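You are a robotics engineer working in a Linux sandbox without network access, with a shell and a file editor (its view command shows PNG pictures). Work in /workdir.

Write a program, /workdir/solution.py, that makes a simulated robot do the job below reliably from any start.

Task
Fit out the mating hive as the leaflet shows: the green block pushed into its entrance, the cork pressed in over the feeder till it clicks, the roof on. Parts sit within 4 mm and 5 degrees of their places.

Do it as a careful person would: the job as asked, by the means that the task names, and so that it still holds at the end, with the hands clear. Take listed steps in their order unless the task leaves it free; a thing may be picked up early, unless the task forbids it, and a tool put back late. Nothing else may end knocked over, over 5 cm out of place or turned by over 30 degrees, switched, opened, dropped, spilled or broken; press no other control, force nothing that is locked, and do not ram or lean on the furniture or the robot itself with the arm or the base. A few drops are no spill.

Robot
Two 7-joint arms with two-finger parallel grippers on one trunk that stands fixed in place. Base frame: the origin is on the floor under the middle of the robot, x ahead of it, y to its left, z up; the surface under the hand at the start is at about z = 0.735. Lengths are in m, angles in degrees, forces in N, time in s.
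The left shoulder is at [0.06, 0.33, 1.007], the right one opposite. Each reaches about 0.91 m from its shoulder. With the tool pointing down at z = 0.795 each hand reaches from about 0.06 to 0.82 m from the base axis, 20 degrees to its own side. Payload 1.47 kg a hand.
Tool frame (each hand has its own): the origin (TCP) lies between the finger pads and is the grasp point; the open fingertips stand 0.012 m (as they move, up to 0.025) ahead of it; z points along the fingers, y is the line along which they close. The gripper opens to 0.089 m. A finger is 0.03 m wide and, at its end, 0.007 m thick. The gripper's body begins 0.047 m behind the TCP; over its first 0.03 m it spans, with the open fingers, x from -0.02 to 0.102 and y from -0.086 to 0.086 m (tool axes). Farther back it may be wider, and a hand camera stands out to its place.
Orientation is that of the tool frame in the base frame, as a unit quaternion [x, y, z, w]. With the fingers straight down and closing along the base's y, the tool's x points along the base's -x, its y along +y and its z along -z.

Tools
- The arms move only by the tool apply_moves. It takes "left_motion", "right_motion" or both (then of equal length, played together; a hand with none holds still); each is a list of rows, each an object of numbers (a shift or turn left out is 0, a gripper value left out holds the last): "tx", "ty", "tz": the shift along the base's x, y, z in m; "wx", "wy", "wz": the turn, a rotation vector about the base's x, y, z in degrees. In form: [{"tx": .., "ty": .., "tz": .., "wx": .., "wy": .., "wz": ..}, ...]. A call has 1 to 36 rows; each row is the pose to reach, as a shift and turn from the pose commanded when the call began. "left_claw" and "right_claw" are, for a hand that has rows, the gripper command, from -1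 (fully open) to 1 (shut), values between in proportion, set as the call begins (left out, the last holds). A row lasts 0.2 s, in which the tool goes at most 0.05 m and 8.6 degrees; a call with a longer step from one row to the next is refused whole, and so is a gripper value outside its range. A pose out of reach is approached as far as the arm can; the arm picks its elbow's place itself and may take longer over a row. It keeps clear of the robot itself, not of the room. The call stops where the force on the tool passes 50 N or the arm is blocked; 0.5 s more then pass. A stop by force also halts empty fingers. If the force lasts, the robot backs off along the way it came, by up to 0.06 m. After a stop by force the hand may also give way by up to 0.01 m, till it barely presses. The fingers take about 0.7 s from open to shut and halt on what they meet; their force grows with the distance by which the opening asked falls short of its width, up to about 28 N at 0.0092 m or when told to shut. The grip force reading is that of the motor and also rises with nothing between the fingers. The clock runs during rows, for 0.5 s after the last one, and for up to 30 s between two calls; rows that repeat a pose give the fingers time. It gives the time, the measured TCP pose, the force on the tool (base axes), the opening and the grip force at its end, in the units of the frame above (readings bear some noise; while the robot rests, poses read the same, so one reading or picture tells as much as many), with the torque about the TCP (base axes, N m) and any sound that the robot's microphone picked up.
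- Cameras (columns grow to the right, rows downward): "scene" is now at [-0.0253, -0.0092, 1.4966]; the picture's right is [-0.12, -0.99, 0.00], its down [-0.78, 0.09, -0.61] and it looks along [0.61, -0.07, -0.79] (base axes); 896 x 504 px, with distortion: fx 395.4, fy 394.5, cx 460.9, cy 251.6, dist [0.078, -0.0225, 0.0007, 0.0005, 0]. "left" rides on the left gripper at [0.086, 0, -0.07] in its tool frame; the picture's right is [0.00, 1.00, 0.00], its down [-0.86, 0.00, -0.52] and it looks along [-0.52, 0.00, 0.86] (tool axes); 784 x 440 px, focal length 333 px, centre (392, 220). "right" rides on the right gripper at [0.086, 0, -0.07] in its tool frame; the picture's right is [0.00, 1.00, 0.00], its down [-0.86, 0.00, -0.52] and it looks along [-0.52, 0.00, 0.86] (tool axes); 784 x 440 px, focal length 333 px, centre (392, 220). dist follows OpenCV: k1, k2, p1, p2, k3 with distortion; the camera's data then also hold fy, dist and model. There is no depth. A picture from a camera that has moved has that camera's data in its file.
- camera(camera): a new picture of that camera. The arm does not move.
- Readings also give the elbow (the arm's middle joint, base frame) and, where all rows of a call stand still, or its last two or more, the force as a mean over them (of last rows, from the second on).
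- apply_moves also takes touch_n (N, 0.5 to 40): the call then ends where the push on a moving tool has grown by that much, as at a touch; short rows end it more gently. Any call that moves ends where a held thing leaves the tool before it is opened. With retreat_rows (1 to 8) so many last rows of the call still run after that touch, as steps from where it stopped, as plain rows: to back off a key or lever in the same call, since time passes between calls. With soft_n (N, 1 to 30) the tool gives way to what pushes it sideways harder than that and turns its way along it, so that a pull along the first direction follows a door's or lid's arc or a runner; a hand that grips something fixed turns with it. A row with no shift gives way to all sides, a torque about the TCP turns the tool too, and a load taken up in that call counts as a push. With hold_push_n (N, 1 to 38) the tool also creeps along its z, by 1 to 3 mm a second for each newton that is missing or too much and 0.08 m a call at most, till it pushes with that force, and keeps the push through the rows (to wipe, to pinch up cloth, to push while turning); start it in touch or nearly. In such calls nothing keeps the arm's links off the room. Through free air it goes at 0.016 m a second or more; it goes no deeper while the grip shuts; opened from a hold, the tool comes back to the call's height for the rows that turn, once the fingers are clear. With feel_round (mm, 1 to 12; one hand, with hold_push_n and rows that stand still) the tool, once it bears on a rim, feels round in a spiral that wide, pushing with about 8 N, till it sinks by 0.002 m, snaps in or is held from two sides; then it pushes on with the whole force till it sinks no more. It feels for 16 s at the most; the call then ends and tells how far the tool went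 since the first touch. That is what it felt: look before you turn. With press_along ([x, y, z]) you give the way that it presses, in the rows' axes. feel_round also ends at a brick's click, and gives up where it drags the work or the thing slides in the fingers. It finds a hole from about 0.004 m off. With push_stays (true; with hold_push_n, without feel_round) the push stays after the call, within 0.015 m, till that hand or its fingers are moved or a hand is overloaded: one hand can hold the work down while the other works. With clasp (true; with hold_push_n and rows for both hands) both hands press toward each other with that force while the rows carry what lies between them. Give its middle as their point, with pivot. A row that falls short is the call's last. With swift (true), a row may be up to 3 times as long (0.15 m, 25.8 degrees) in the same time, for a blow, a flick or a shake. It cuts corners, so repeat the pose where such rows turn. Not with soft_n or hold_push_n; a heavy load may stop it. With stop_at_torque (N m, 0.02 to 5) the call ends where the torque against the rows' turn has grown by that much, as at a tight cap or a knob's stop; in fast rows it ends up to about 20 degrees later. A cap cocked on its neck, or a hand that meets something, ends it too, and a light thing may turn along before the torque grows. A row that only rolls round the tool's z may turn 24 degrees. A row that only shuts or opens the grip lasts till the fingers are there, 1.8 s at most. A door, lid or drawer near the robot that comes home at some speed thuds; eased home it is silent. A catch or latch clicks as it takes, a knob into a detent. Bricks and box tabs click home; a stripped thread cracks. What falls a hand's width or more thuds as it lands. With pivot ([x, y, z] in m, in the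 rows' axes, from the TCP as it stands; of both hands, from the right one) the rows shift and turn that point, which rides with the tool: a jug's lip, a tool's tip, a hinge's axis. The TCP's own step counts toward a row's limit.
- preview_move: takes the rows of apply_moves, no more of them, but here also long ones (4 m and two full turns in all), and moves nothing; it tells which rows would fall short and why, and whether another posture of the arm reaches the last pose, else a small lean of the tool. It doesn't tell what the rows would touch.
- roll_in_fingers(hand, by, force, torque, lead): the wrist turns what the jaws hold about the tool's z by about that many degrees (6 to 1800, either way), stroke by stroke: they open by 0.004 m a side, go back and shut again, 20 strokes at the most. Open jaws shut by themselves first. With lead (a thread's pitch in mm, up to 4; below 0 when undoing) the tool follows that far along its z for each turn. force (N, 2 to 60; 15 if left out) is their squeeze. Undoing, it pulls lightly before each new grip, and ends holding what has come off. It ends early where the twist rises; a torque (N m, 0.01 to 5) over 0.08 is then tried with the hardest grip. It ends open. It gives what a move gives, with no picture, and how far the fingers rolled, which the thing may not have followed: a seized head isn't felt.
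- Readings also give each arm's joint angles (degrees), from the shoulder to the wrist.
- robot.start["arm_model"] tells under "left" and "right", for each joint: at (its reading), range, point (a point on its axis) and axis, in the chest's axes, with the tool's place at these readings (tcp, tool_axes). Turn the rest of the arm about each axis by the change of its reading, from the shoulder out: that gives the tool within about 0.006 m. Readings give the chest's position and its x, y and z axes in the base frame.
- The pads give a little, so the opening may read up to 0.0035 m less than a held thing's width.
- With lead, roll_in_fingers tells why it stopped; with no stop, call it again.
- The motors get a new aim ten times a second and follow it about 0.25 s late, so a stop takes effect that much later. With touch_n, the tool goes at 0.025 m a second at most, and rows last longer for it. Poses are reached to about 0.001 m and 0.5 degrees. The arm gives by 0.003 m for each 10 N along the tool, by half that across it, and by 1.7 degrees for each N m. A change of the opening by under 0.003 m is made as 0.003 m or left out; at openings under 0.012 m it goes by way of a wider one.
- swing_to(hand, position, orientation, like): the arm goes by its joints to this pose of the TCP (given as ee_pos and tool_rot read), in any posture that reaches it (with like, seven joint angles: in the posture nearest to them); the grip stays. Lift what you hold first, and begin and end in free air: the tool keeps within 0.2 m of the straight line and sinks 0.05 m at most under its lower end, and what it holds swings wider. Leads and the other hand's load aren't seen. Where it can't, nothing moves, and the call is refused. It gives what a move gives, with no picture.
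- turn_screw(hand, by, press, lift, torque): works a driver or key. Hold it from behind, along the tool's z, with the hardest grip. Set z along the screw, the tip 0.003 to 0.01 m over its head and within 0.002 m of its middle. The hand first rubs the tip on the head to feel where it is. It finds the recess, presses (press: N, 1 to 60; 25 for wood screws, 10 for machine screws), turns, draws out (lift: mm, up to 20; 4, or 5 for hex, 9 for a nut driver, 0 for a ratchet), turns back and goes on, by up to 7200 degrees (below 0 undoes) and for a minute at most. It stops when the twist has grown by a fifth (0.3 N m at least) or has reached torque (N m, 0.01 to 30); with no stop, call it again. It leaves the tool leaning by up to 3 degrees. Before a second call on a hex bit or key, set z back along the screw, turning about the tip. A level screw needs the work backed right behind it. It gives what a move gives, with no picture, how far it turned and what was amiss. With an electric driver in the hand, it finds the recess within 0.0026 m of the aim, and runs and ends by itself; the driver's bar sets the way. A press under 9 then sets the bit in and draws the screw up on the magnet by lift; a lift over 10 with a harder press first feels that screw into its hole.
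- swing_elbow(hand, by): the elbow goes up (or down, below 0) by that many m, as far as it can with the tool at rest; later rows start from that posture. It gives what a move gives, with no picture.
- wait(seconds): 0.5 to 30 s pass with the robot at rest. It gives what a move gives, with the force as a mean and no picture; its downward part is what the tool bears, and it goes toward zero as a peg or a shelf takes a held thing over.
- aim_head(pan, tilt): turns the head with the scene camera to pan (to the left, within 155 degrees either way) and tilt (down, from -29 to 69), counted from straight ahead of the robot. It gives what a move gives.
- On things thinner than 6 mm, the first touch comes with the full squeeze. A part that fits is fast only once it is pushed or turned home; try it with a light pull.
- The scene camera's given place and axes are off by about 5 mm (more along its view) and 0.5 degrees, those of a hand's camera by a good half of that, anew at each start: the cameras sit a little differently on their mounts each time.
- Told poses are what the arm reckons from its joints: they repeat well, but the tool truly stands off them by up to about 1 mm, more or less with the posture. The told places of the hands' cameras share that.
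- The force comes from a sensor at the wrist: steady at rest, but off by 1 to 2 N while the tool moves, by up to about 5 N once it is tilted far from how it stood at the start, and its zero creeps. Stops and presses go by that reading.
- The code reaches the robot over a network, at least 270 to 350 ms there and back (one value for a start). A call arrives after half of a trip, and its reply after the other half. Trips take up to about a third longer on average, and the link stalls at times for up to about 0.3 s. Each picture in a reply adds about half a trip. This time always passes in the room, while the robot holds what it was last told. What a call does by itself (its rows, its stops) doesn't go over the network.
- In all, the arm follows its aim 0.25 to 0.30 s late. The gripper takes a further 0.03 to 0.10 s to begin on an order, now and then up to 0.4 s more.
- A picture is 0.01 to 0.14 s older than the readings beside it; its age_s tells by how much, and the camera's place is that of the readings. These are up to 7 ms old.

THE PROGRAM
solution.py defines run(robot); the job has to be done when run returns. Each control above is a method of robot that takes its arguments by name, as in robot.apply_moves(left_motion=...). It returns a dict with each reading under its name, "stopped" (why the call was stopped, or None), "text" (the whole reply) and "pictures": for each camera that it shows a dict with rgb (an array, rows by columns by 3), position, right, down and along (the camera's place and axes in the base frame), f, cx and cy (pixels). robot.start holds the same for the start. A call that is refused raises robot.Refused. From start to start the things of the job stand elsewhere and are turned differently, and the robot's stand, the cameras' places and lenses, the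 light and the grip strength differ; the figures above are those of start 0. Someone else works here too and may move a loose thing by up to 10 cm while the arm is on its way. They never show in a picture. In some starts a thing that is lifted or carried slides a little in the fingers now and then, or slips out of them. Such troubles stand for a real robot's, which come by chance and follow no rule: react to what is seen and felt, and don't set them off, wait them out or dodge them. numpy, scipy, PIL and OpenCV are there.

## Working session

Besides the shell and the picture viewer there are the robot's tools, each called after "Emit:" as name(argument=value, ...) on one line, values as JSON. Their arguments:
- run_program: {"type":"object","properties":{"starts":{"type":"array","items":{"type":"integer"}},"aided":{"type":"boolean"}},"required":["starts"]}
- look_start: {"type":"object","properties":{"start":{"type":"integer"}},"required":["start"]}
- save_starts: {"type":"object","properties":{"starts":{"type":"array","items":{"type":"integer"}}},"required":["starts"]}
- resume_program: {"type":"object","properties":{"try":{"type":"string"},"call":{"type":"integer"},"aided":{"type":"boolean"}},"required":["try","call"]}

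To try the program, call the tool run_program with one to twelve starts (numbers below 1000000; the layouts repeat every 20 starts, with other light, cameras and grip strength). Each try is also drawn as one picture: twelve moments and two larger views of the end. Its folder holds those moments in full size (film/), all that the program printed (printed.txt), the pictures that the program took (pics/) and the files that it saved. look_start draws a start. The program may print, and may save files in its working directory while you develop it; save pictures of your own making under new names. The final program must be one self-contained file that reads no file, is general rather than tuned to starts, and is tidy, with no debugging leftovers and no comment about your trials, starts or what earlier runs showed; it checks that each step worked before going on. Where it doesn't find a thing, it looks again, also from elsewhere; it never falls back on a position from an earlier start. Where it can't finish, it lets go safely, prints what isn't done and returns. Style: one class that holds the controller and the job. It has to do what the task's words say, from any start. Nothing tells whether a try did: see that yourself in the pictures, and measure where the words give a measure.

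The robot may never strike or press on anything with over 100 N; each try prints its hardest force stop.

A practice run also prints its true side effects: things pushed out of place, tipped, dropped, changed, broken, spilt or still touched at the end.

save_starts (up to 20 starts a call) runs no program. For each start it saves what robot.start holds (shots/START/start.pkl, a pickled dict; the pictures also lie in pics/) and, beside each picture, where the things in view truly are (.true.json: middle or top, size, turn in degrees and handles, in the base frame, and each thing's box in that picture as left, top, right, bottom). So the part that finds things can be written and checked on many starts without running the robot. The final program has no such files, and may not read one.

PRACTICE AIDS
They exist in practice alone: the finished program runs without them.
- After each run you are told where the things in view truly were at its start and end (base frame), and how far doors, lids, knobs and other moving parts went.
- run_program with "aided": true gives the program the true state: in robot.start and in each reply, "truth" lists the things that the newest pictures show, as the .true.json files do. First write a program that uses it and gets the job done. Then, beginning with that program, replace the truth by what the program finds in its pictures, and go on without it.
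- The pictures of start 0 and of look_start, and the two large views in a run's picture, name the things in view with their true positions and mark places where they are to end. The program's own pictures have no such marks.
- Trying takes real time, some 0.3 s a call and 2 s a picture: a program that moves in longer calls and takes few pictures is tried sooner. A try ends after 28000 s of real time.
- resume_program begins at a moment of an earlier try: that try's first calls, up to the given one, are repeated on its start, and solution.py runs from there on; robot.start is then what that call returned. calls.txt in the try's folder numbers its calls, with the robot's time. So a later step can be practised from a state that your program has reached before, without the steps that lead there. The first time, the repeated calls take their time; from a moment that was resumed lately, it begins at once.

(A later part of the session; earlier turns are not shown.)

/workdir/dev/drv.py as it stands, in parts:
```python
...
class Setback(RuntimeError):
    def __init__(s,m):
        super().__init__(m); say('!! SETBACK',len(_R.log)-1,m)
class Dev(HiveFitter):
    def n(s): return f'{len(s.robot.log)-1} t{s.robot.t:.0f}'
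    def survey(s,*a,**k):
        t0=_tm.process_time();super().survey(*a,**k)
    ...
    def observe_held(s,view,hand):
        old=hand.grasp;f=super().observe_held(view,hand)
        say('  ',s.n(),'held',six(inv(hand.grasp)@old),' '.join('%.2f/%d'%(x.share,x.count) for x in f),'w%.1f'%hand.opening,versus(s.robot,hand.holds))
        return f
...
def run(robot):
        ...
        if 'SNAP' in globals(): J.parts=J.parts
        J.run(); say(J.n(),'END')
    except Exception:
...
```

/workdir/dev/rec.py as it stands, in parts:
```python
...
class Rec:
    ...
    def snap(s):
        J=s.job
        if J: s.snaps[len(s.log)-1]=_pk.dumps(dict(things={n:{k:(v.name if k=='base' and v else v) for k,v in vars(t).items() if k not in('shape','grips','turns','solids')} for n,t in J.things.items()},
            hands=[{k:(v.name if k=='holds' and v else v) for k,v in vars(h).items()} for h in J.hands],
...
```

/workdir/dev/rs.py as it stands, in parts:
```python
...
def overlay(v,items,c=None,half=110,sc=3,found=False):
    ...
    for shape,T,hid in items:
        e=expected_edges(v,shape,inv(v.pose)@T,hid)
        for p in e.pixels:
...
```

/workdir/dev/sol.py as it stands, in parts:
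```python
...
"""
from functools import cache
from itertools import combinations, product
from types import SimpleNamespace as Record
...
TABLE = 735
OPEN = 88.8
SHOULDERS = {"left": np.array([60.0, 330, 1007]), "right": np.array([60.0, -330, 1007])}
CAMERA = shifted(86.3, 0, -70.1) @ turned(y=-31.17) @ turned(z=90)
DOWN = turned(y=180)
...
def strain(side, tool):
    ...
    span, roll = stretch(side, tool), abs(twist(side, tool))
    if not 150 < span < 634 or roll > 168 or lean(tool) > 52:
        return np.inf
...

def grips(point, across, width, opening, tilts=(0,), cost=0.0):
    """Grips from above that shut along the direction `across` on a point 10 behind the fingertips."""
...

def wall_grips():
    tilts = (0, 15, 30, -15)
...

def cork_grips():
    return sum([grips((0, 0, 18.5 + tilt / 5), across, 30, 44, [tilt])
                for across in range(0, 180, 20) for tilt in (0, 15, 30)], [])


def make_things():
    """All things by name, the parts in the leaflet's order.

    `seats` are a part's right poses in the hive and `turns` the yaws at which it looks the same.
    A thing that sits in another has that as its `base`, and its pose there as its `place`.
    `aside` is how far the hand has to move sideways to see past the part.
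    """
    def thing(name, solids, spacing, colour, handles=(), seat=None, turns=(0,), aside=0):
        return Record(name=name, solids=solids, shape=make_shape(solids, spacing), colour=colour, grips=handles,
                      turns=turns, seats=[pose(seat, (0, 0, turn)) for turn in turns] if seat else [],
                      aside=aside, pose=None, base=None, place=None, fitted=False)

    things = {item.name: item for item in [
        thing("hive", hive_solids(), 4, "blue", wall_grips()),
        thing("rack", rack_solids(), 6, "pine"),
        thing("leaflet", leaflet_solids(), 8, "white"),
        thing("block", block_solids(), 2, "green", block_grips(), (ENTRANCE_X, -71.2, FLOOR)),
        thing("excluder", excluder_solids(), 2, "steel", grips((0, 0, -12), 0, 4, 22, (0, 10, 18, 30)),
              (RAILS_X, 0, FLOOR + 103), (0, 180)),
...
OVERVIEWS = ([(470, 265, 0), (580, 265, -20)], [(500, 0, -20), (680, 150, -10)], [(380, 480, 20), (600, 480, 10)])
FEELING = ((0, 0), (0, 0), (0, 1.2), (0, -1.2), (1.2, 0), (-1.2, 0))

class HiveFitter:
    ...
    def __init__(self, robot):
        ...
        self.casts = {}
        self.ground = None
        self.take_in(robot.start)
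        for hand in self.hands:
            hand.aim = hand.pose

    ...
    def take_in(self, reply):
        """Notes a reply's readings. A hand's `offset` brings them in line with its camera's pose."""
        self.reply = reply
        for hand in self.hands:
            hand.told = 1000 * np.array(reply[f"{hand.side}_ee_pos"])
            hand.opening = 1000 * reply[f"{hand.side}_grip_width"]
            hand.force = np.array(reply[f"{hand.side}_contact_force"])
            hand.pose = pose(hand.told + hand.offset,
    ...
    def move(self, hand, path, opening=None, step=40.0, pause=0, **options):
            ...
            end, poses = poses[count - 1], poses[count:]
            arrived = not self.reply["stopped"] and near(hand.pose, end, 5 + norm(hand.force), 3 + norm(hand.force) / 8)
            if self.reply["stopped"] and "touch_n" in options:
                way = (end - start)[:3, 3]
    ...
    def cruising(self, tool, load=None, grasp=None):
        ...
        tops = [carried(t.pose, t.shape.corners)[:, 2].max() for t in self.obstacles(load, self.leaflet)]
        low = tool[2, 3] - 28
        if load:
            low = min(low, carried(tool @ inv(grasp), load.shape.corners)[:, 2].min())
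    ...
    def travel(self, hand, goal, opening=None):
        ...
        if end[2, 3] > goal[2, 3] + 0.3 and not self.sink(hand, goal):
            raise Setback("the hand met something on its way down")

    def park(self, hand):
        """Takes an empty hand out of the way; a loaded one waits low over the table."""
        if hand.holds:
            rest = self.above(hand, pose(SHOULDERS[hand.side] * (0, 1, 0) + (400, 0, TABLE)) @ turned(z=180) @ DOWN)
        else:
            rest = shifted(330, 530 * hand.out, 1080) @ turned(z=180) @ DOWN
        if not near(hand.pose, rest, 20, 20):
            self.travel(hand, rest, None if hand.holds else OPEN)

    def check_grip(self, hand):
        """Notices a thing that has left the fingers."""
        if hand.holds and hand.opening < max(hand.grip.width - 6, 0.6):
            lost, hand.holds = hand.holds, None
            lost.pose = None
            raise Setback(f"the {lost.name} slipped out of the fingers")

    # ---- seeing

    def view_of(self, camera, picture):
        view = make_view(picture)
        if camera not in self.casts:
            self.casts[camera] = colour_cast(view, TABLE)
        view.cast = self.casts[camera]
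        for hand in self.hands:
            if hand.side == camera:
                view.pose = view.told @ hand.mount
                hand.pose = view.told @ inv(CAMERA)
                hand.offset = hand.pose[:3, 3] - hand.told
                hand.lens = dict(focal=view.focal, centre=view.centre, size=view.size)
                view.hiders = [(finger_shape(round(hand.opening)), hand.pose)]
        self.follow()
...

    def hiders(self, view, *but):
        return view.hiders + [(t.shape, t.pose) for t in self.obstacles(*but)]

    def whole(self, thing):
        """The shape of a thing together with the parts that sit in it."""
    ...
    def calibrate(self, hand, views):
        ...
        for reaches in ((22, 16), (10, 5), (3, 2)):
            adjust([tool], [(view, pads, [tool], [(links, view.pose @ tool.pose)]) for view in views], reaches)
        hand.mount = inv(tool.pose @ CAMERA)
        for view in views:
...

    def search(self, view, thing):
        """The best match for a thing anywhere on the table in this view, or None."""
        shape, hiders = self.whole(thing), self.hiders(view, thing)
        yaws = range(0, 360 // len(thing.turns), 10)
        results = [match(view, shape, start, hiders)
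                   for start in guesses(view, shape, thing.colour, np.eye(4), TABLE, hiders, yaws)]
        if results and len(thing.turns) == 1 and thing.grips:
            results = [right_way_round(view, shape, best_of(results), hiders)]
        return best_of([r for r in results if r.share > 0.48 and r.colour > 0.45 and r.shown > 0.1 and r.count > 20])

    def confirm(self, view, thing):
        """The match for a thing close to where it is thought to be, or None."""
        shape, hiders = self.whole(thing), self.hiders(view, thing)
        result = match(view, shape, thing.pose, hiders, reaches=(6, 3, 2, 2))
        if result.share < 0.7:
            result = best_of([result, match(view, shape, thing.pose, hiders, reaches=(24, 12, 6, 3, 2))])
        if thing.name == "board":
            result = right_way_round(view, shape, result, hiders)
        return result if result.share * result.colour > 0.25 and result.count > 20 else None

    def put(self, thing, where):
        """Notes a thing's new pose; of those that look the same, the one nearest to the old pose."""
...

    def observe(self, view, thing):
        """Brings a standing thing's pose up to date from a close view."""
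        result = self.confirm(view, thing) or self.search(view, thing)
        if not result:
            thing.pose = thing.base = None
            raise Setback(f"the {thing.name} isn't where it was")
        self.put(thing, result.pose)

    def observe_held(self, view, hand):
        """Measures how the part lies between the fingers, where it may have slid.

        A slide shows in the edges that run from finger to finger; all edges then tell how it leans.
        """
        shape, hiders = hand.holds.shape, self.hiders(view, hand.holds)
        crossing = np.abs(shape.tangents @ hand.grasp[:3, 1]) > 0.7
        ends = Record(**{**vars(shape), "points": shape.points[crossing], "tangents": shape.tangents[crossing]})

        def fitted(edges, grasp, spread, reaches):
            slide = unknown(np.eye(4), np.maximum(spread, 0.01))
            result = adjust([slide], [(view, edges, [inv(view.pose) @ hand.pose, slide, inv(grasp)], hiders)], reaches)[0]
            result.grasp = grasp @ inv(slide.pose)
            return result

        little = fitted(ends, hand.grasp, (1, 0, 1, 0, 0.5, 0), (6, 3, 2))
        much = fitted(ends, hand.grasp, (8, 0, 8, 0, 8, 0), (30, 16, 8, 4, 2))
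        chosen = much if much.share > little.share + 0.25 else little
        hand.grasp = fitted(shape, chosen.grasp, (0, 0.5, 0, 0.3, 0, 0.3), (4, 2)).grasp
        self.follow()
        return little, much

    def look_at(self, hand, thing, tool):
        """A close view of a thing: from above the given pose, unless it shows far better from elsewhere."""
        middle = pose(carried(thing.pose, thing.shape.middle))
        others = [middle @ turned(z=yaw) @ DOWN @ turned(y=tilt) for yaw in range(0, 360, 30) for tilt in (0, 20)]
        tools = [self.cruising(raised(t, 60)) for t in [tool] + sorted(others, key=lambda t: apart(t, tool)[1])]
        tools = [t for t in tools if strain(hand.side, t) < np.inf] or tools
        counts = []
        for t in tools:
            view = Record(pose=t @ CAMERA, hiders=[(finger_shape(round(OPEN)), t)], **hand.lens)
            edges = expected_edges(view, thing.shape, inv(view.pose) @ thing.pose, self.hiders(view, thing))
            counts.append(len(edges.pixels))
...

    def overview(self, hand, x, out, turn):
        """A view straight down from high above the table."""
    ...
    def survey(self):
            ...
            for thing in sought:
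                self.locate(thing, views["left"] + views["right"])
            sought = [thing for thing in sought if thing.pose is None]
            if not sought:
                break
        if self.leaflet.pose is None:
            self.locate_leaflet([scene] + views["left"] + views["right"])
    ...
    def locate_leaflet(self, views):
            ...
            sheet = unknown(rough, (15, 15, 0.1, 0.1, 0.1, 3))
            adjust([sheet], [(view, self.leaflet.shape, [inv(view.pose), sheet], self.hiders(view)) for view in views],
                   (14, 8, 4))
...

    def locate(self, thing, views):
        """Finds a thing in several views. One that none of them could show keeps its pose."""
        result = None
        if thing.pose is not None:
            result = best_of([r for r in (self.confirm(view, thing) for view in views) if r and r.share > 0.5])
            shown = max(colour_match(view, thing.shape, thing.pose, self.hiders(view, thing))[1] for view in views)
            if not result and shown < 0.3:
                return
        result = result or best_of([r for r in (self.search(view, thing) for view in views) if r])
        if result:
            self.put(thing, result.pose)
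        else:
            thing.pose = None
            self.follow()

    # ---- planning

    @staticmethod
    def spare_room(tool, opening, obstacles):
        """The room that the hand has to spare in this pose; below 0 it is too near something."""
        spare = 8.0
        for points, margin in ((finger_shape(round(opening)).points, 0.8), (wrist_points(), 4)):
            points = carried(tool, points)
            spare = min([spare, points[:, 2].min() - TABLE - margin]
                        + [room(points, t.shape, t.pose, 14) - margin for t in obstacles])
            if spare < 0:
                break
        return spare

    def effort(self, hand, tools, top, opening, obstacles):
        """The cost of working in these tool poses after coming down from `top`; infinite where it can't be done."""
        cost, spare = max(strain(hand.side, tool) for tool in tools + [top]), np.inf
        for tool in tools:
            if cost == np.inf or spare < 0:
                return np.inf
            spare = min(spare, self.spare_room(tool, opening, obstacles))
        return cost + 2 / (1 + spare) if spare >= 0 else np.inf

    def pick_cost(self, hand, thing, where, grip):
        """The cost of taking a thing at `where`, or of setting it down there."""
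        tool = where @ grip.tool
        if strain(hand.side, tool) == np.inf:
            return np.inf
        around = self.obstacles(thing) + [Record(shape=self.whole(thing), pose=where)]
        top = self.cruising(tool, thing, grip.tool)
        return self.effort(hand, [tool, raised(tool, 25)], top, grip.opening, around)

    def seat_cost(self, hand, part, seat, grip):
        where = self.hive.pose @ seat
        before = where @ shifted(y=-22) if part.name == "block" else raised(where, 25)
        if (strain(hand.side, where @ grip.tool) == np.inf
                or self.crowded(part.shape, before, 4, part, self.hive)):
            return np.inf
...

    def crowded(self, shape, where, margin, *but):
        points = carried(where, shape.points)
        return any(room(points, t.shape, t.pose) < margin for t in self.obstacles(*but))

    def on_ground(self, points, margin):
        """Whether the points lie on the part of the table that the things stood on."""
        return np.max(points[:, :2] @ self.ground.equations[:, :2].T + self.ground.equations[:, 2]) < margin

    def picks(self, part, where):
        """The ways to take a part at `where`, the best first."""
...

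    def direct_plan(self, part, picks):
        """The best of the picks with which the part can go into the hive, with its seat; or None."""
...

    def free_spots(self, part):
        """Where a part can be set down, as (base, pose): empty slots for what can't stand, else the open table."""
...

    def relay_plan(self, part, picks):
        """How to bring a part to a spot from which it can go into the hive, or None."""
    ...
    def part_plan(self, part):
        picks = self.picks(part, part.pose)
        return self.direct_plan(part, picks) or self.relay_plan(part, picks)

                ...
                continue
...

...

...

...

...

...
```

```bash
cd /workdir/dev; python3 - <<'E'
from ed import *
between(RE,'def grips(','def wall_grips','''@cache
def hand_corners():
    return np.vstack([corners for _, corners in finger_solids(OPEN) + finger_solids(0) + wrist_solids()])


def grips(point, across, width, opening, tilts=(0,), cost=0.0):
    """Grips from above that shut along the direction `across` on a point 10 behind the fingertips."""
    return [Record(tool=pose(point) @ turned(z=across + flip) @ DOWN @ turned(y=tilt) @ shifted(z=10 - fingertip(width)),
                   width=width, opening=opening, cost=cost + (tilt / 30) ** 2, slanted=False)
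            for flip in (-90, 90) for tilt in tilts]


def slanted_grips(point, across, width, opening, tilts=range(-180, 180, 15), backs=(0, 6, 12)):
    """Grips for a part that has fallen over, with the fingers stopping some way short of the point."""
    return [changed(grip, tool=grip.tool @ shifted(z=-back), cost=3 + back / 10, slanted=True)
            for grip in grips(point, across, width, opening, tilts) for back in backs]


def approach(tool, grip):
    """The pose from which the fingers go in for a grip, and to which they come back."""
    way = -tool[:3, 2] if grip.slanted else unit((0, 0, 1) - tool[:3, 1] * tool[2, 1])
    return pose(25 * way) @ tool


''')
between(RE,'def cork_grips','def make_things','''def cork_grips():
    return sum([grips((0, 0, 18.5 + tilt / 5), across, 30, 44, [tilt])
                for across in range(0, 180, 20) for tilt in (0, 15, 30)], [])


def rescue_grips(name):
    """Further grips for a part that doesn't stand upright. A frame is taken by a side bar, clear of the wax."""
    found = []
    if name == "block":
        found = [slanted_grips((0, -6, 11), 0, 58, 74), slanted_grips((0, 0, 10), 90, 38, 52)]
    elif name == "cork":
        found = [slanted_grips((0, 0, 14), across, 30, 44, backs=(4, 10)) for across in range(0, 180, 20)]
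    elif name == "feeder":
        found = [slanted_grips((0, y, z), 0, 46, 62, backs=[0]) for y in (-35, 0, 35) for z in (15, 50, 87)]
        found += [slanted_grips((0, 0, z), 90, 10, 30, (-50, -45, -40, 40, 45, 50), [0]) for z in (108, 111)]
    elif name.startswith("frame"):
        for y, z, side, tilt in product((-43.75, 43.75), (-55, -70), (-1, 1), (25, 35, 40, 45, 50, 55, 65)):
            back = 10 + (2.3 + 15.2 * np.cos(np.radians(tilt))) / np.sin(np.radians(tilt))
            found.append(slanted_grips((0, y, z), 90, 6.5, 20, [side * tilt], [back]))
    return sum(found, [])


''')
sub(RE,'''    `aside` is how far the hand has to move sideways to see past the part.
''','''    `aside` is how far the hand has to move sideways to see past the part. A part that got lost
    has `last`, where its middle was, and is marked as `fallen` if it may lie anyhow.
''')
between(RE,'        return Record(name=name','    things = {','''        return Record(name=name, solids=solids, shape=make_shape(solids, spacing), colour=colour,
                      grips=list(handles), rescue=rescue_grips(name), turns=turns, aside=aside,
                      seats=[pose(seat, (0, 0, turn)) for turn in turns] if seat else [],
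                      pose=None, base=None, place=None, last=None, fallen=False, fitted=False)

''')
sub(J,"        self.ground = None\n","        self.ground = None\n        self.snags = []\n        self.clicked = False\n")
sub(J,'''        self.reply = reply
        for hand in self.hands:
''','''        self.reply = reply
        self.clicked |= any(sound in str(reply.get("heard")) for sound in ("snap", "click"))
        for hand in self.hands:
            hand.elbow_roll = abs(reply[f"{hand.side}_joint angles"][2])
''')
sub(J,'''            arrived = not self.reply["stopped"] and near(hand.pose, end, 5 + norm(hand.force), 3 + norm(hand.force) / 8)
''','''            load = norm(hand.force)
            arrived = not self.reply["stopped"] and near(hand.pose, end, 5 + load, 3 + load / 8)
''')
between(J,'        low = tool[2, 3] - 28','        if load:','        low = carried(tool, hand_corners())[:, 2].min() - 3\n')
sub(J,'''            raise Setback("the hand met something on its way down")''','''            raise self.snag(goal, "the hand met something on its way down")''')
between(J,'    def park(','    # ---- seeing','''    def park(self, hand):
        """Takes an empty hand out of the way, with its elbow up; a loaded one waits over the table."""
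        rest = shifted(330, 530 * hand.out, 1080) @ turned(z=180) @ DOWN
        if hand.holds:
            rest = self.above(hand, spun(pose((400, 330 * hand.out, TABLE), turn_of(hand.pose)), -heading(hand.pose)))
        if not near(hand.pose, rest, 20, 20):
            self.travel(hand, rest, None if hand.holds else OPEN)
            for _ in range(3):
                if hand.elbow_roll > 40 and not hand.holds:
                    self.take_in(self.robot.swing_elbow(hand=hand.side, by=0.3))

    def check_grip(self, hand):
        """Notices a thing that has left the fingers."""
        if hand.holds and (hand.opening < max(hand.grip.width - 6, 0.6) or "left the tool" in str(self.reply["stopped"])):
            lost, hand.holds = hand.holds, None
            raise self.lose(lost, f"the {lost.name} slipped out of the fingers")

    def lose(self, thing, reason, fallen=True):
        """Forgets where a thing is, and gives the setback."""
        thing.last, thing.fallen = carried(thing.pose, thing.shape.middle), fallen and bool(thing.seats)
        thing.pose = thing.base = None
        self.follow()
        return Setback(reason)

    def snag(self, tool, reason, weight=1):
        """Notes a tool pose that didn't work, so that plans keep away from it, and gives the setback."""
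        self.snags += [tool] * weight
        return Setback(reason)

''')
sub(J,"colour_cast(view, TABLE)","colour_cast(view)")
between(J,'    def hiders(','    def whole','''    def past_things(self, view, *but):
        """The view with all known things, but for the given ones, as hiders."""
        return changed(view, hiders=view.hiders + [(t.shape, t.pose) for t in self.obstacles(*but)])

''')
sub(J,'''            adjust([tool], [(view, pads, [tool], [(links, view.pose @ tool.pose)]) for view in views], reaches)
''','''            adjust([tool], [(changed(view, hiders=[(links, view.pose @ tool.pose)]), pads, [tool]) for view in views],
                   reaches)
''')
between(J,'    def search(','    def put(','''    def search(self, view, thing):
        """The best match for a thing standing anywhere on the table in this view, or None."""
        shape, view = self.whole(thing), self.past_things(view, thing)
        starts = standing_poses(view, shape, thing.colour, range(0, 360 // len(thing.turns), 10))
        results = [match([view], shape, start) for start in starts]
        if results and len(thing.turns) == 1 and thing.grips:
            results = [right_way_round([view], shape, best_of(results))]
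        return best_of([r for r in results if r.share > 0.48 and r.colour > 0.45 and r.shown > 0.1 and r.count > 20])

    def confirm(self, view, thing):
        """The match for a thing close to where it is thought to be, or None."""
        shape, views = self.whole(thing), [self.past_things(view, thing)]
        result = match(views, shape, thing.pose, reaches=(6, 3, 2, 2))
        if result.share < 0.7:
            result = best_of([result, match(views, shape, thing.pose, reaches=(24, 12, 6, 3, 2))])
        if thing.name == "board":
            result = right_way_round(views, shape, result)
        return result if result.share * result.colour > 0.27 and result.count > 20 else None

''')
between(J,'    def observe(','    def overview','''    def observe(self, view, thing):
        """Brings a thing's pose up to date from a close view."""
        may_lie = bool(thing.base) or thing.fallen
        result = self.confirm(view, thing) or (not may_lie and self.search(view, thing))
        if not result:
            raise self.lose(thing, f"the {thing.name} isn't where it was", may_lie)
        self.put(thing, result.pose)

    def observe_held(self, view, hand):
        """Measures how the part lies between the fingers, where it may have slid up or down and swung.

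        A slide shows in the edges that run from finger to finger, and in how wide a broad part looks.
        """
        shape, view = hand.holds.shape, self.past_things(view, hand.holds)
        crossing = np.abs(shape.tangents @ hand.grasp[:3, 1]) > 0.7
        ends = changed(shape, points=shape.points[crossing], tangents=shape.tangents[crossing])
        plumb = turned(y=np.degrees(np.arctan2(-hand.pose[2, 0], -hand.pose[2, 2])))
        broad = 2.0 * (hand.grip.width > 5)

        def fitted(edges, slide, spread, reaches):
            slide = unknown(slide, np.maximum(spread, 0.01))
            chain = [inv(view.pose) @ hand.pose @ plumb, slide, inv(hand.grasp @ plumb)]
            return adjust([slide], [(view, edges, chain)], reaches)[0].share, slide.pose

        options = []
        for drop in (0, 5, 10, -5):
            _, slide = fitted(ends, shifted(z=drop), (1, 0, 2.5, 0, 1.5, 0), (10, 5, 2))
            share, slide = fitted(shape, slide, (broad / 3, 0.5, broad, 0.3, broad / 3, 0.3), (4, 2))
            options.append((share + fitted(ends, slide, [0] * 6, [2])[0] - abs(drop) / 100, slide))
        hand.grasp = hand.grasp @ plumb @ inv(plumb @ max(options, key=lambda option: option[0])[1])
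        self.follow()

    def vantages(self, hand, point):
        """The poses within reach from which the hand's camera looks at a point from close by."""
        tools = [self.cruising(pose(point, (0, 0, yaw)) @ raised(DOWN, 60) @ turned(y=tilt))
                 for yaw in range(0, 360, 30) for tilt in (0, 20)]
        return [tool for tool in tools if strain(hand.side, tool) < np.inf]

    def look_at(self, hand, thing, tool):
        """A close view of a thing: from above the given pose, unless it shows far better from elsewhere."""
        tool = self.cruising(raised(tool, 60))
        tools = sorted(self.vantages(hand, carried(thing.pose, thing.shape.middle)), key=lambda t: apart(t, tool)[1])
        if strain(hand.side, tool) < np.inf or not tools:
            tools.insert(0, tool)
        views = [Record(pose=t @ CAMERA, hiders=[(finger_shape(round(OPEN)), t)], **hand.lens) for t in tools]
        doubts = [vagueness(self.past_things(view, thing), thing.shape, thing.pose, FLAT) for view in views]
        self.travel(hand, next(t for t, doubt in zip(tools, doubts) if doubt <= 2.2 * min(doubts)), OPEN)
        return self.look(hand.side)

''')
sub(VI,'''# How far a pose may be off, along and about x, y and z, for a thing that stands, sits in a seat or lies anyhow.
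STANDING, SEATED, ANYHOW = (30, 30, 0.5, 0.08, 0.08, 10), (1, 1, 1, 0.5, 0.5, 0.7), (8, 8, 8, 8, 8, 8)
''','''# How far a pose may be off, along and about x, y and z.
STANDING = (30, 30, 0.5, 0.08, 0.08, 10)
FLAT = (30, 30, 0.01, 0.01, 0.01, 0.01)
SEATED = (1, 1, 1, 0.5, 0.5, 0.7)
ANYHOW = (8, 8, 8, 8, 8, 8)
''')
sub(J,'''                self.locate(thing, views["left"] + views["right"])
            sought =''','''                self.locate(thing, views["left"] + views["right"])
            for thing in sought:
                if thing.pose is None and thing.last is not None and thing.seats:
                    self.hunt(thing, views["left"] + views["right"])
            sought =''')
between(J,'            adjust([sheet]','            self.leaflet.pose','''            adjust([sheet], [(self.past_things(view), self.leaflet.shape, [inv(view.pose), sheet]) for view in views],
                   (14, 8, 4))
''')
between(J,'    def locate(','    # ---- planning','''    def locate(self, thing, views):
        """Finds a thing where it was, or standing elsewhere. One that no view could show keeps its pose."""
        result = None
        if thing.pose is not None:
            result = best_of([r for r in (self.confirm(view, thing) for view in views) if r and r.share > 0.5])
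            shown = max(colour_match(self.past_things(view, thing), thing.shape, thing.pose)[1] for view in views)
            if not result and shown < 0.3:
                return
        if not result and not thing.fallen:
            result = best_of([r for r in (self.search(view, thing) for view in views) if r])
        if result:
            self.put(thing, result.pose)
        elif thing.pose is not None:
            self.lose(thing, "", thing.fallen)

    def hunt(self, part, overviews):
        """Finds a part that may lie anyhow, from close by at the likeliest places."""
        overviews = [self.past_things(view) for view in overviews]
        close, far = ([pose(carried(where, part.shape.middle)) for where in tumbled_poses(overviews, part.shape, part.last, r)]
                      for r in (200, 900))
        for place in distinct(close[:1] + [pose(part.last)] + far, 70, 1)[:4]:
            point = np.r_[place[:2, 3], TABLE + 50]
            hand = min(self.hands, key=lambda h: norm(point - SHOULDERS[h.side]) + 1000 * bool(h.holds))
            tools = self.vantages(hand, point)
            if not tools:
                continue
            self.park(self.other(hand))
            views = []
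            for roll in (-90, 0, 90):
                self.travel(hand, min(tools, key=lambda t: abs(twist(hand.side, t) - roll) + lean(t)), OPEN)
                views.append(self.look(hand.side))
            part.pose = self.pin_down(part, views, point)
            if part.pose is not None:
                return

    def pin_down(self, part, views, point):
        """The pose near a point, in any attitude, that several close views bear out for a part; or None."""
        for base in (self.hive, self.rack):
            result = base.pose is not None and best_of([r for r in (self.confirm(view, base) for view in views) if r])
            if result and near(result.pose, base.pose, 6, 3):
                self.put(base, result.pose)
        views = [self.past_things(view) for view in views]
        seats = [self.hive.pose @ seat for seat in part.seats[:1] if self.hive.pose is not None]
        starts = tumbled_poses(views, part.shape, point, 140) + seats + [slot for _, slot in self.free_slots(part)]

        def merit(result):
            return result.count * result.share * result.colour

        results = [match(views, part.shape, start, ANYHOW, (14, 8, 4, 2)) for start in starts]
        for result in sorted(results, key=merit)[-2:]:
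            middle = pose(part.shape.middle)
            results += [match(views, part.shape, result.pose @ middle @ pose(turn=turn) @ inv(middle), ANYHOW)
                        for turn in 180 * np.eye(3)]
        best = max(results, key=merit, default=None)
        return best.pose if best and best.share > 0.45 and best.colour > 0.55 and best.count > 60 else None

''')
between(J,'    def effort(','    def seat_cost','''    def effort(self, hand, tools, top, opening, obstacles):
        """The cost of working in these tool poses after coming down from `top`; infinite where it can't be done."""
        snags = sum(any(near(snag, tool, 20, 12) for tool in tools) for snag in self.snags)
        cost, spare = max(strain(hand.side, tool) for tool in tools + [top]) + (0, 4, np.inf)[min(snags, 2)], np.inf
        for tool in tools:
            if cost == np.inf or spare < 0:
                return np.inf
            spare = min(spare, self.spare_room(tool, opening, obstacles))
        return cost + 2 / (1 + spare) if spare >= 0 else np.inf

    def pick_cost(self, hand, thing, where, grip):
        """The cost of taking a thing at `where`, or of setting it down there."""
        tool = where @ grip.tool
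        if strain(hand.side, tool) == np.inf:
            return np.inf
        around = self.obstacles(thing) + [Record(shape=self.whole(thing), pose=where)]
        top = self.cruising(approach(tool, grip), thing, grip.tool)
        return (tool[2, 1] / 0.3) ** 2 + self.effort(hand, [tool, approach(tool, grip)], top, grip.opening, around)

''')
sub(J,'''        if (strain(hand.side, where @ grip.tool) == np.inf
                or self.crowded''','''        if (grip.slanted or strain(hand.side, where @ grip.tool) == np.inf
                or self.crowded''')
between(J,'    def crowded','    def on_ground','''    def crowded(self, shape, where, margin, *but):
        points = carried(where, shape.points)
        return any(room(points, t.shape, t.pose) < margin or room(carried(t.pose, t.shape.corners), shape, where) < 0
                   for t in self.obstacles(*but))

''')
between(J,'    def picks(','    def direct_plan','''    def picks(self, thing):
        """The ways to take a thing as it lies, the best first."""
        holder = self.holder(thing)
        if holder:
            return [Record(hand=holder, grip=changed(holder.grip, tool=holder.grasp), cost=0.0)]
        found = [Record(hand=hand, grip=grip, cost=grip.cost + self.pick_cost(hand, thing, thing.pose, grip))
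                 for hand, grip in product(self.hands, thing.grips + thing.rescue * (slant(thing.pose) > 10))]
        return sorted((pick for pick in found if pick.cost < np.inf), key=lambda pick: pick.cost)

''')
sub(J,"thing.rescue * (slant(thing.pose) > 10)","thing.rescue * int(slant(thing.pose) > 10)")
between(J,'    def free_spots','    def relay_plan','''    def free_slots(self, part):
        """The empty places for a frame or the excluder in the rack and in the hive, as (base, pose)."""
        places = [(base, place) for name in RACK_PLACES if name[:5] == part.name[:5]
                  for base, place in ((self.rack, RACK_PLACES[name]), (self.hive, self.things[name].seats[0]))]
        return [(base, base.pose @ place) for base, place in places if base.pose is not None
                and not any(near(base.pose @ place, t.pose, 15, 181) for t in self.obstacles(part))]

    def free_spots(self, part, rest):
        """Where a part can be set down: in an empty slot or, turned as `rest`, on the open table."""
        yield from [(base, slot @ turned(z=turn)) for base, slot in self.free_slots(part) for turn in part.turns]
        if part.name == "excluder":
            return
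        corners = carried(rest, part.shape.corners - part.shape.middle)
        rest = raised(rest, TABLE - corners[:, 2].min()) @ pose(-part.shape.middle)
        reach = make_shape([("table", drum(norm(corners[:, :2], axis=1).max(), (TABLE + 5, TABLE + 60)))], 10)
        places = [shifted(*p) for p in pixel_grid(self.ground.min_bound, self.ground.max_bound, 25).reshape(-1, 2)]
        places = [p for p in places if self.on_ground(carried(p, reach.corners), 20)
                  and not self.crowded(reach, p, 15, part)]
        places.sort(key=lambda p: norm((p - self.hive.pose)[:2, 3]) + norm(p[:2, 3] - (400, 0)))
        yield from [(None, p @ turned(z=yaw) @ rest) for p in places[:48:3] for yaw in range(0, 360, 45)]

    def parking_plans(self, part, picks, rest=np.eye(4)):
        """For each free spot, the best of the picks with which the part can be set down there."""
        picks = [pick for pick in picks if lean(rest @ pick.grip.tool) < MOST_LEAN][:20]
        for base, spot in self.free_spots(part, rest) if picks else []:
            risk = 4 * (part.name in RACK_PLACES and not base)
            plans = [Record(thing=part, hand=p.hand, grip=p.grip, base=base, spot=spot,
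                            cost=p.cost + risk + self.pick_cost(p.hand, part, spot, p.grip))
                     for p in picks if not (base and p.grip.slanted)]
            yield from [plan for plan in sorted(plans, key=lambda plan: plan.cost)[:1] if plan.cost < np.inf]

''')
sub(RE,"lean(tool) > 52","lean(tool) > MOST_LEAN");sub(RE,"OPEN = 88.8\n","OPEN = 88.8\nMOST_LEAN = 52\n")
sub(J,"picks = self.picks(part, part.pose)\n","picks = self.picks(part)\n")
sub(J,"self.picks(self.hive, self.hive.pose)","self.picks(self.hive)")
sub(J,'''            pick = next((p for p in picks if all(self.pick_cost(p.hand, self.hive, w, p.grip) < np.inf for w in way)), None)
''','''            able = (p for p in picks if all(self.pick_cost(p.hand, self.hive, w, p.grip) < np.inf for w in way))
            pick = next(able, None)
''')
between(J,'''        plan = self.part_plan(part)
        if not plan and self.holder''','''        if not plan:
            raise Setback(f"there is no room''','''        plan = self.part_plan(part)
        if not plan and (self.holder(part) or slant(part.pose) > 20):
            rests = [np.eye(4)] + SIDES * int(slant(part.pose) > 100)
            plan = next((plan for rest in rests for plan in self.parking_plans(part, self.picks(part), rest)), None)
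        if not plan and not self.holder(part):
            plan = self.room_plan(part)
''')
sub(J,"FEELING = (","SIDES = [turned(x=90), turned(x=-90), turned(y=90), turned(y=-90)]\nFEELING = (")
between(J,'        if len(thing.turns) > 2:','    def peeking','''        if len(thing.turns) > 2:
            thing.pose = thing.pose @ turned(z=yaw_of(inv(thing.pose) @ planned))
        if not near(thing.pose, planned, 6, 4):
            return False
        goal = thing.pose @ grip.tool
        entry = approach(goal, grip)
        self.travel(hand, entry if norm((entry - goal)[:2, 3]) > 1 else self.above(hand, goal), grip.opening)
        if not self.sink(hand, goal, step=2.0 if grip.slanted else 5.0) and not near(hand.pose, goal, 2.5, 3):
            self.move(hand, [raised(entry, max(0, hand.pose[2, 3] - goal[2, 3]))], step=10)
            raise self.snag(goal, f"the fingers met something on their way to the {thing.name}")
        self.set_fingers(hand, 0)
        if not max(grip.width - 5, 0.6) < hand.opening < grip.width + 3:
            self.set_fingers(hand, grip.opening)
            self.move(hand, [entry], step=10)
            raise self.lose(thing, f"the fingers missed the {thing.name}", thing.fallen or bool(thing.base))
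        off = inv(goal) @ hand.pose
        hand.holds, hand.grip = thing, grip
        hand.grasp = grip.tool @ pose(off[:3, 3] * (1, 0, 1), turn_of(off) * (0, 1, 0))
        thing.base, thing.fallen = None, False
        if thing.name == "block" and near(thing.pose, self.hive.pose @ thing.seats[0], 20, 20):
            self.nudge(hand, -22 * self.hive.pose[:3, 1], step=2)
        return True

    def let_go(self, hand):
        hand.holds = None
        self.set_fingers(hand, hand.grip.width + 5)
        self.move(hand, [approach(pose(hand.offset) @ hand.aim, hand.grip)], step=8)
        self.rise(hand)

''')
sub(J,'''            if base is self.hive and self.seat_cost(hand, hand.holds, place, self.picks(hand.holds, hand.holds.pose)[0].grip) == np.inf:
''','''            if base is self.hive and self.seat_cost(hand, hand.holds, place, self.picks(hand.holds)[0].grip) == np.inf:
''')
sub(J,'''        raise Setback(f"the {part.name} doesn't go into its place")''','''        raise self.snag(goal, f"the {part.name} doesn't go into its place", 2)''')
sub(J,'''        rest, clicked = hand.force, False
''','''        rest = hand.force
''')
between(J,'        while pressing and','    def carry_out','''        while pressing and not self.clicked and norm(hand.force - rest) < 47 and hand.pose[2, 3] > tool[2, 3] - 12:
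            pressing = self.nudge(hand, (0, 0, -1.5 if norm(hand.force - rest) > 32 else -4), step=2)
        self.nudge(hand, (0, 0, 50), step=8)

    def inspect(self, hand, part, seat):
        """Looks at a part that has been let go in the hive, and gives its pose there."""
        view = self.look_at(hand, part, raised(hand.pose, -35))
        hive = self.confirm(view, self.hive)
        if hive:
            self.put(self.hive, hive.pose)
        views = [self.past_things(view, part)]
        results = [match(views, part.shape, self.hive.pose @ seat, SEATED, (5, 3, 2, 2)),
                   match(views, part.shape, part.pose, (5, 5, 1, 0.5, 0.5, 2), (16, 8, 4, 2)),
                   match(views, part.shape, part.pose, ANYHOW, (20, 10, 5, 2))]
        result = next(r for r in results if r.count >= 0.8 * max(r.count for r in results))
        if part.name == "board":
            result = right_way_round(views, part.shape, result)
        if result.share < 0.3:
            raise self.lose(part, f"the {part.name} didn't stay in the hive")
        part.pose = result.pose
        return inv(self.hive.pose) @ part.pose

    def fit_block(self, hand, block, seat):
        self.slide_block(hand, seat)
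        place = self.inspect(hand, block, seat)
        for _ in range(3):
            if near(place, seat, 1.8, 3) or abs((place - seat)[0, 3]) > 5:
                break
            self.push_block(hand, seat)
            place = self.inspect(hand, block, seat)
        return place

    def fit_cork(self, hand, cork, seat):
        """Puts the cork into the board's hole and presses it; the click tells that it is home."""
        board = self.things["board"]
        place, self.clicked = board.place @ inv(board.seats[0]) @ seat, False
        self.lower_into(hand, self.hive, place)
        for _ in range(3):
            if not self.clicked and near(self.inspect(hand, cork, place), place, 6, 181):
                self.press_cork(hand, place)
        if not self.clicked:
            raise self.lose(cork, "the cork doesn't click")
        return place

    def fit(self, hand, seat):
        """Puts the held part into its seat and checks that it sits there."""
        part = hand.holds
        if part.name == "block":
            place = self.fit_block(hand, part, seat)
        elif part.name == "cork":
            place = seat = self.fit_cork(hand, part, seat)
        else:
            self.lower_into(hand, self.hive, seat)
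            place = self.inspect(hand, part, seat)
        if not near(place, seat, 3.5, 4):
            raise self.lose(part, f"the {part.name} doesn't sit right")
        part.base, part.place, part.fitted = self.hive, place, True

    def set_down(self, hand, base, spot):
        """Sets the held part down on the table or in a slot, or slides the held hive."""
        thing = hand.holds
        if thing is self.hive:
            self.move(hand, [spot @ hand.grasp], step=8)
            self.let_go(hand)
            self.observe(self.look_at(hand, thing, hand.pose), thing)
        elif base:
            place = inv(base.pose) @ spot
            self.lower_into(hand, base, place)
            thing.base, thing.place = base, place
            self.follow()
        else:
            self.travel(hand, self.above(hand, spot @ hand.grasp))
            self.observe_held(self.look(hand.side), hand)
            goal = spot @ hand.grasp
            self.travel(hand, self.above(hand, goal))
            if self.sink(hand, raised(goal, 8), 3):
                self.sink(hand, raised(goal, -5), 1.5, 1.5)
            if not near(hand.pose, goal, 7, 5):
                raise self.snag(goal, f"the {thing.name} can't be set down there", 2)
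            self.let_go(hand)
            thing.pose, thing.fallen = spot, slant(spot) > 10 or thing.name in RACK_PLACES

''')
sub(J,'''        """Presses the cork down with shut fingers. Tells whether it clicked."""''','''        """Presses the cork down with shut fingers, harder and harder till it clicks."""''')
s=open(J).read();i=s.index('    def carry_out')
open(J,'w').write(s[:i]+'''    def carry_out(self, plan):
        self.park(self.other(plan.hand))
        if plan.hand.elbow_roll > 60 and not plan.hand.holds:
            self.park(plan.hand)
        if plan.hand.holds or self.take(plan.hand, plan.thing, plan.grip):
            if plan.spot is None:
                self.fit(plan.hand, plan.seat)
            else:
                self.set_down(plan.hand, plan.base, plan.spot)

    def install(self, part):
        """Works on a part till it is fitted; after a setback it looks over the table and plans anew."""
        self.snags, setbacks, unsure = [], 0, self.ground is None
        for _ in range(24):
            try:
                if unsure:
                    self.survey()
                unsure = False
                self.carry_out(self.plan(part))
            except (Setback, self.robot.Refused):
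                setbacks, unsure = setbacks + 1, True
                if setbacks == 8:
                    raise
            if part.fitted:
                return
        raise Setback(f"the {part.name} can't be brought to the hive")

    def order_notches(self):
        """Gives the notches farthest from the rack to the first frames, so the nearer stay free to pass them on."""
        frames = [part for part in self.parts if part.name.startswith("frame")]
        seats = sorted((f.seats for f in frames), key=lambda s: -apart(self.hive.pose @ s[0], self.rack.pose)[0])
        for frame, frame_seats in zip(frames, seats):
            frame.seats = frame_seats

    def clear_off(self, hand):
        """Sets down what a hand still holds, if need be right where it is, and takes the hand away."""
        with suppress(Setback, self.robot.Refused):
            if hand.holds and hand.holds.seats and self.hive.pose is not None:
                for plan in islice(self.parking_plans(hand.holds, self.picks(hand.holds)), 1):
                    self.set_down(hand, plan.base, plan.spot)
        with suppress(Setback, self.robot.Refused):
            if hand.holds:
                self.sink(hand, raised(hand.pose, TABLE - hand.pose[2, 3]))
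                self.let_go(hand)
        with suppress(Setback, self.robot.Refused):
            self.park(hand)

    def run(self):
        try:
            for part in self.parts:
                if part.name == "frame 1":
                    self.order_notches()
                if not part.fitted:
                    self.install(part)
        except (Setback, self.robot.Refused) as setback:
            print(f"Stopped: {setback}. Not fitted: {', '.join(p.name for p in self.parts if not p.fitted)}.")
        for hand in sorted(self.hands, key=lambda hand: not hand.holds):
            self.clear_off(hand)


def run(robot):
    HiveFitter(robot).run()
''')
sub(G,"from functools import cache\nfrom itertools import combinations, product","from contextlib import suppress\nfrom functools import cache\nfrom itertools import combinations, islice, product")
sub('drv.py',"""old=hand.grasp;f=super().observe_held(view,hand)""","old=hand.grasp;super().observe_held(view,hand)")
sub('drv.py',"""' '.join('%.2f/%d'%(x.share,x.count) for x in f),""","")
sub('drv.py',"        return f\n","""    def pin_down(s,part,views,point):
        t0=_tm.process_time();p=super().pin_down(part,views,point)
        say('  ',s.n(),'PIN',part.name,point,None if p is None else six(p)+' slant %.0f '%slant(p)+versus(s.robot,changed(part,pose=p)),'cpu %.0f'%(_tm.process_time()-t0));return p
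""")
sub('drv.py',"J.run(); say(J.n(),'END')","J.run(); say(J.n(),'END' if all(p.fitted for p in J.parts) else 'GAVE UP')")
sub('drv.py',"        super().__init__(m); say(","        super().__init__(m); m and say(")
sub('rec.py',"if k not in('shape','grips','turns','solids')","if k not in('shape','grips','rescue','turns','solids')")
sub('rs.py',"e=expected_edges(v,shape,inv(v.pose)@T,hid)","e=expected_edges(changed(v,hiders=hid),shape,inv(v.pose)@T)")
sub('t3.py',"p.base,p.place=J.hive,p.seats[0]","p.base,p.place=J.hive,p.seats[0]")
E
./build.sh; python3 -m pyflakes sol.py 2>&1 | head; (./r.sh t3.py 0 1 2 3 4 5 6 7 8 9 > o1.txt 2>&1 &) ; sleep 2; export OMP_NUM_THREADS=1 OPENBLAS_NUM_THREADS=1; python3 t3.py 10 11 12 13 14 15 16 17 18 19 > o2.txt 2>&1; sleep 20; cat o1.txt o2.txt | sed 's/fr/f/g; s/| /|/g' | cut -c1-190
```

```text
python3.13: No module named pyflakes
0 blk L16 2.0|exr R10 0.6|fer R8 2.1|f1 R15 1.2|f2 R15 1.2|f3 R30 1.8|f4 L*15 5.4|f4 R0 4.6|bod R0 0.7|cok R0 0.8|rof R0 0.5|2s
1 [hive R 0,-25,-0] blk R*15 7.6|blk R12 4.0|exr R0 0.4|fer R0 0.8|f1 R15 1.2|f2 R15 1.2|f3 L15 1.1|f4 L0 3.7|bod R0 0.6|cok R0 0.8|rof R0 0.6|9s
2 [hive R -25,0,-0] blk L*0 3.2|blk R12 2.7|exr L0 0.7|fer L0 0.8|f1 L*15 3.5|f1 R0 1.9|f2 L30 2.1|f3 L15 1.7|f4 L15 1.2|bod R0 0.7|cok L0 0.8|rof R0 0.5|9s
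3 blk L30 2.9|exr R0 0.5|fer L*0 1.8|fer R0 0.8|f1 R15 1.2|f2 R15 1.1|f3 R30 1.8|f4 L0 5.6|bod R0 0.7|cok L*0 1.5|cok R0 0.8|rof R0 0.5|5s
4 blk L12 3.6|exr R0 0.4|fer R0 0.8|f1 R0 0.8|f2 R15 1.1|f3 R15 1.1|f4 L*0 2.6|f4 R0 2.0|bod R0 0.7|cok R0 0.8|rof R0 0.5|2s
5 blk L*8 5.1|blk L16 2.0|exr R0 0.4|fer R0 0.9|f1 R0 0.8|f2 L0 0.8|f3 L0 0.8|f4 L0 1.9|bod L0 0.6|cok L15 1.5|rof R0 0.7|4s
6 blk L*22 7.1|blk L30 5.7|exr R0 0.4|fer R0 0.9|f1 R0 0.8|f2 R0 0.8|f3 R0 0.8|f4 R0 1.9|bod R15 3.5|cok R15 1.2|rof R0 0.5|3s
7 blk L12 5.5|exr R0 0.4|fer R0 0.8|f1 R0 0.8|f2 R15 1.1|f3 L15 1.1|f4 L0 2.1|bod R0 0.7|cok R0 0.8|rof R0 0.5|2s
8 blk L*0 2.6|blk L16 2.0|exr R0 0.4|[hive L 0,0,-14] fer L8 3.7|f1 L15 1.2|f2 L15 1.1|f3 L0 0.8|f4 L0 1.9|bod L0 0.6|cok R0 0.8|rof R0 0.4|9s
9 blk R*8 2.8|blk L16 2.0|exr R0 0.4|fer R0 0.8|f1 R0 0.8|f2 R0 0.8|f3 R0 0.8|f4 R0 2.2|bod R15 2.5|cok R0 0.8|rof R0 0.5|6s
10 blk L*15 3.0|blk L16 2.1|exr R0 0.4|fer R0 0.8|f1 R0 0.8|f2 R0 0.8|f3 L15 1.1|f4 L0 2.0|bod L15 1.0|cok R0 0.8|rof R0 0.6|5s
11 [hive R 50,-50,-28] blk L*12 3.8|blk R12 3.0|exr R0 0.4|fer R8 1.3|f1 R0 2.0|f2 R15 1.1|f3 R15 1.1|f4 R30 2.1|bod R0 0.9|cok R0 1.1|rof R0 0.5|25s
12 blk L30 2.8|exr R0 0.4|fer R0 0.8|f1 R0 0.8|f2 R0 0.8|f3 R0 0.8|f4 L0 2.0|bod L15 1.0|cok R0 0.9|rof R0 0.5|2s
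13 blk R16 2.4|exr R10 0.6|fer L*0 1.8|fer R0 0.7|f1 L15 1.2|f2 L15 1.1|f3 L15 1.1|f4 L0 1.9|bod R0 0.6|cok R0 0.8|rof R0 0.5|2s
14 blk R30 5.6|exr R0 0.4|fer L0 0.8|f1 R0 3.1|f2 R15 1.2|f3 L15 1.1|f4 L15 1.2|bod R0 0.9|cok L0 0.8|rof R0 0.7|2s
15 block NONE |exr R0 0.4|fer R0 0.7|f1 R0 1.9|f2 R0 0.8|f3 R15 1.1|f4 R15 1.2|bod R0 0.7|cok R0 1.0|rof R0 0.5|46s
16 [hive R 0,-75,-14] blk L*30 7.6|blk R16 2.0|exr R0 0.7|fer L8 2.5|f1 R0 3.6|f2 R15 1.1|f3 R30 1.9|f4 R30 2.5|bod R0 0.6|cok L15 1.2|rof R0 0.5|23s
17 blk L16 2.5|exr R0 0.4|fer R0 0.8|f1 R0 0.8|f2 R0 0.8|f3 R0 0.8|f4 R0 2.2|bod R15 2.1|cok R0 0.8|rof R0 0.5|2s
18 blk L16 1.9|exr R0 0.4|fer R0 0.8|f1 R0 0.8|f2 R0 0.8|f3 L0 0.8|f4 L0 1.9|bod L0 0.6|cok R0 0.8|rof R0 0.6|1s
19 blk L16 1.9|exr R0 0.4|fer R0 0.8|f1 R15 1.2|f2 R15 1.2|f3 L15 1.1|f4 L0 2.5|bod R0 0.7|cok L30 1.9|rof R0 0.5|1s
```

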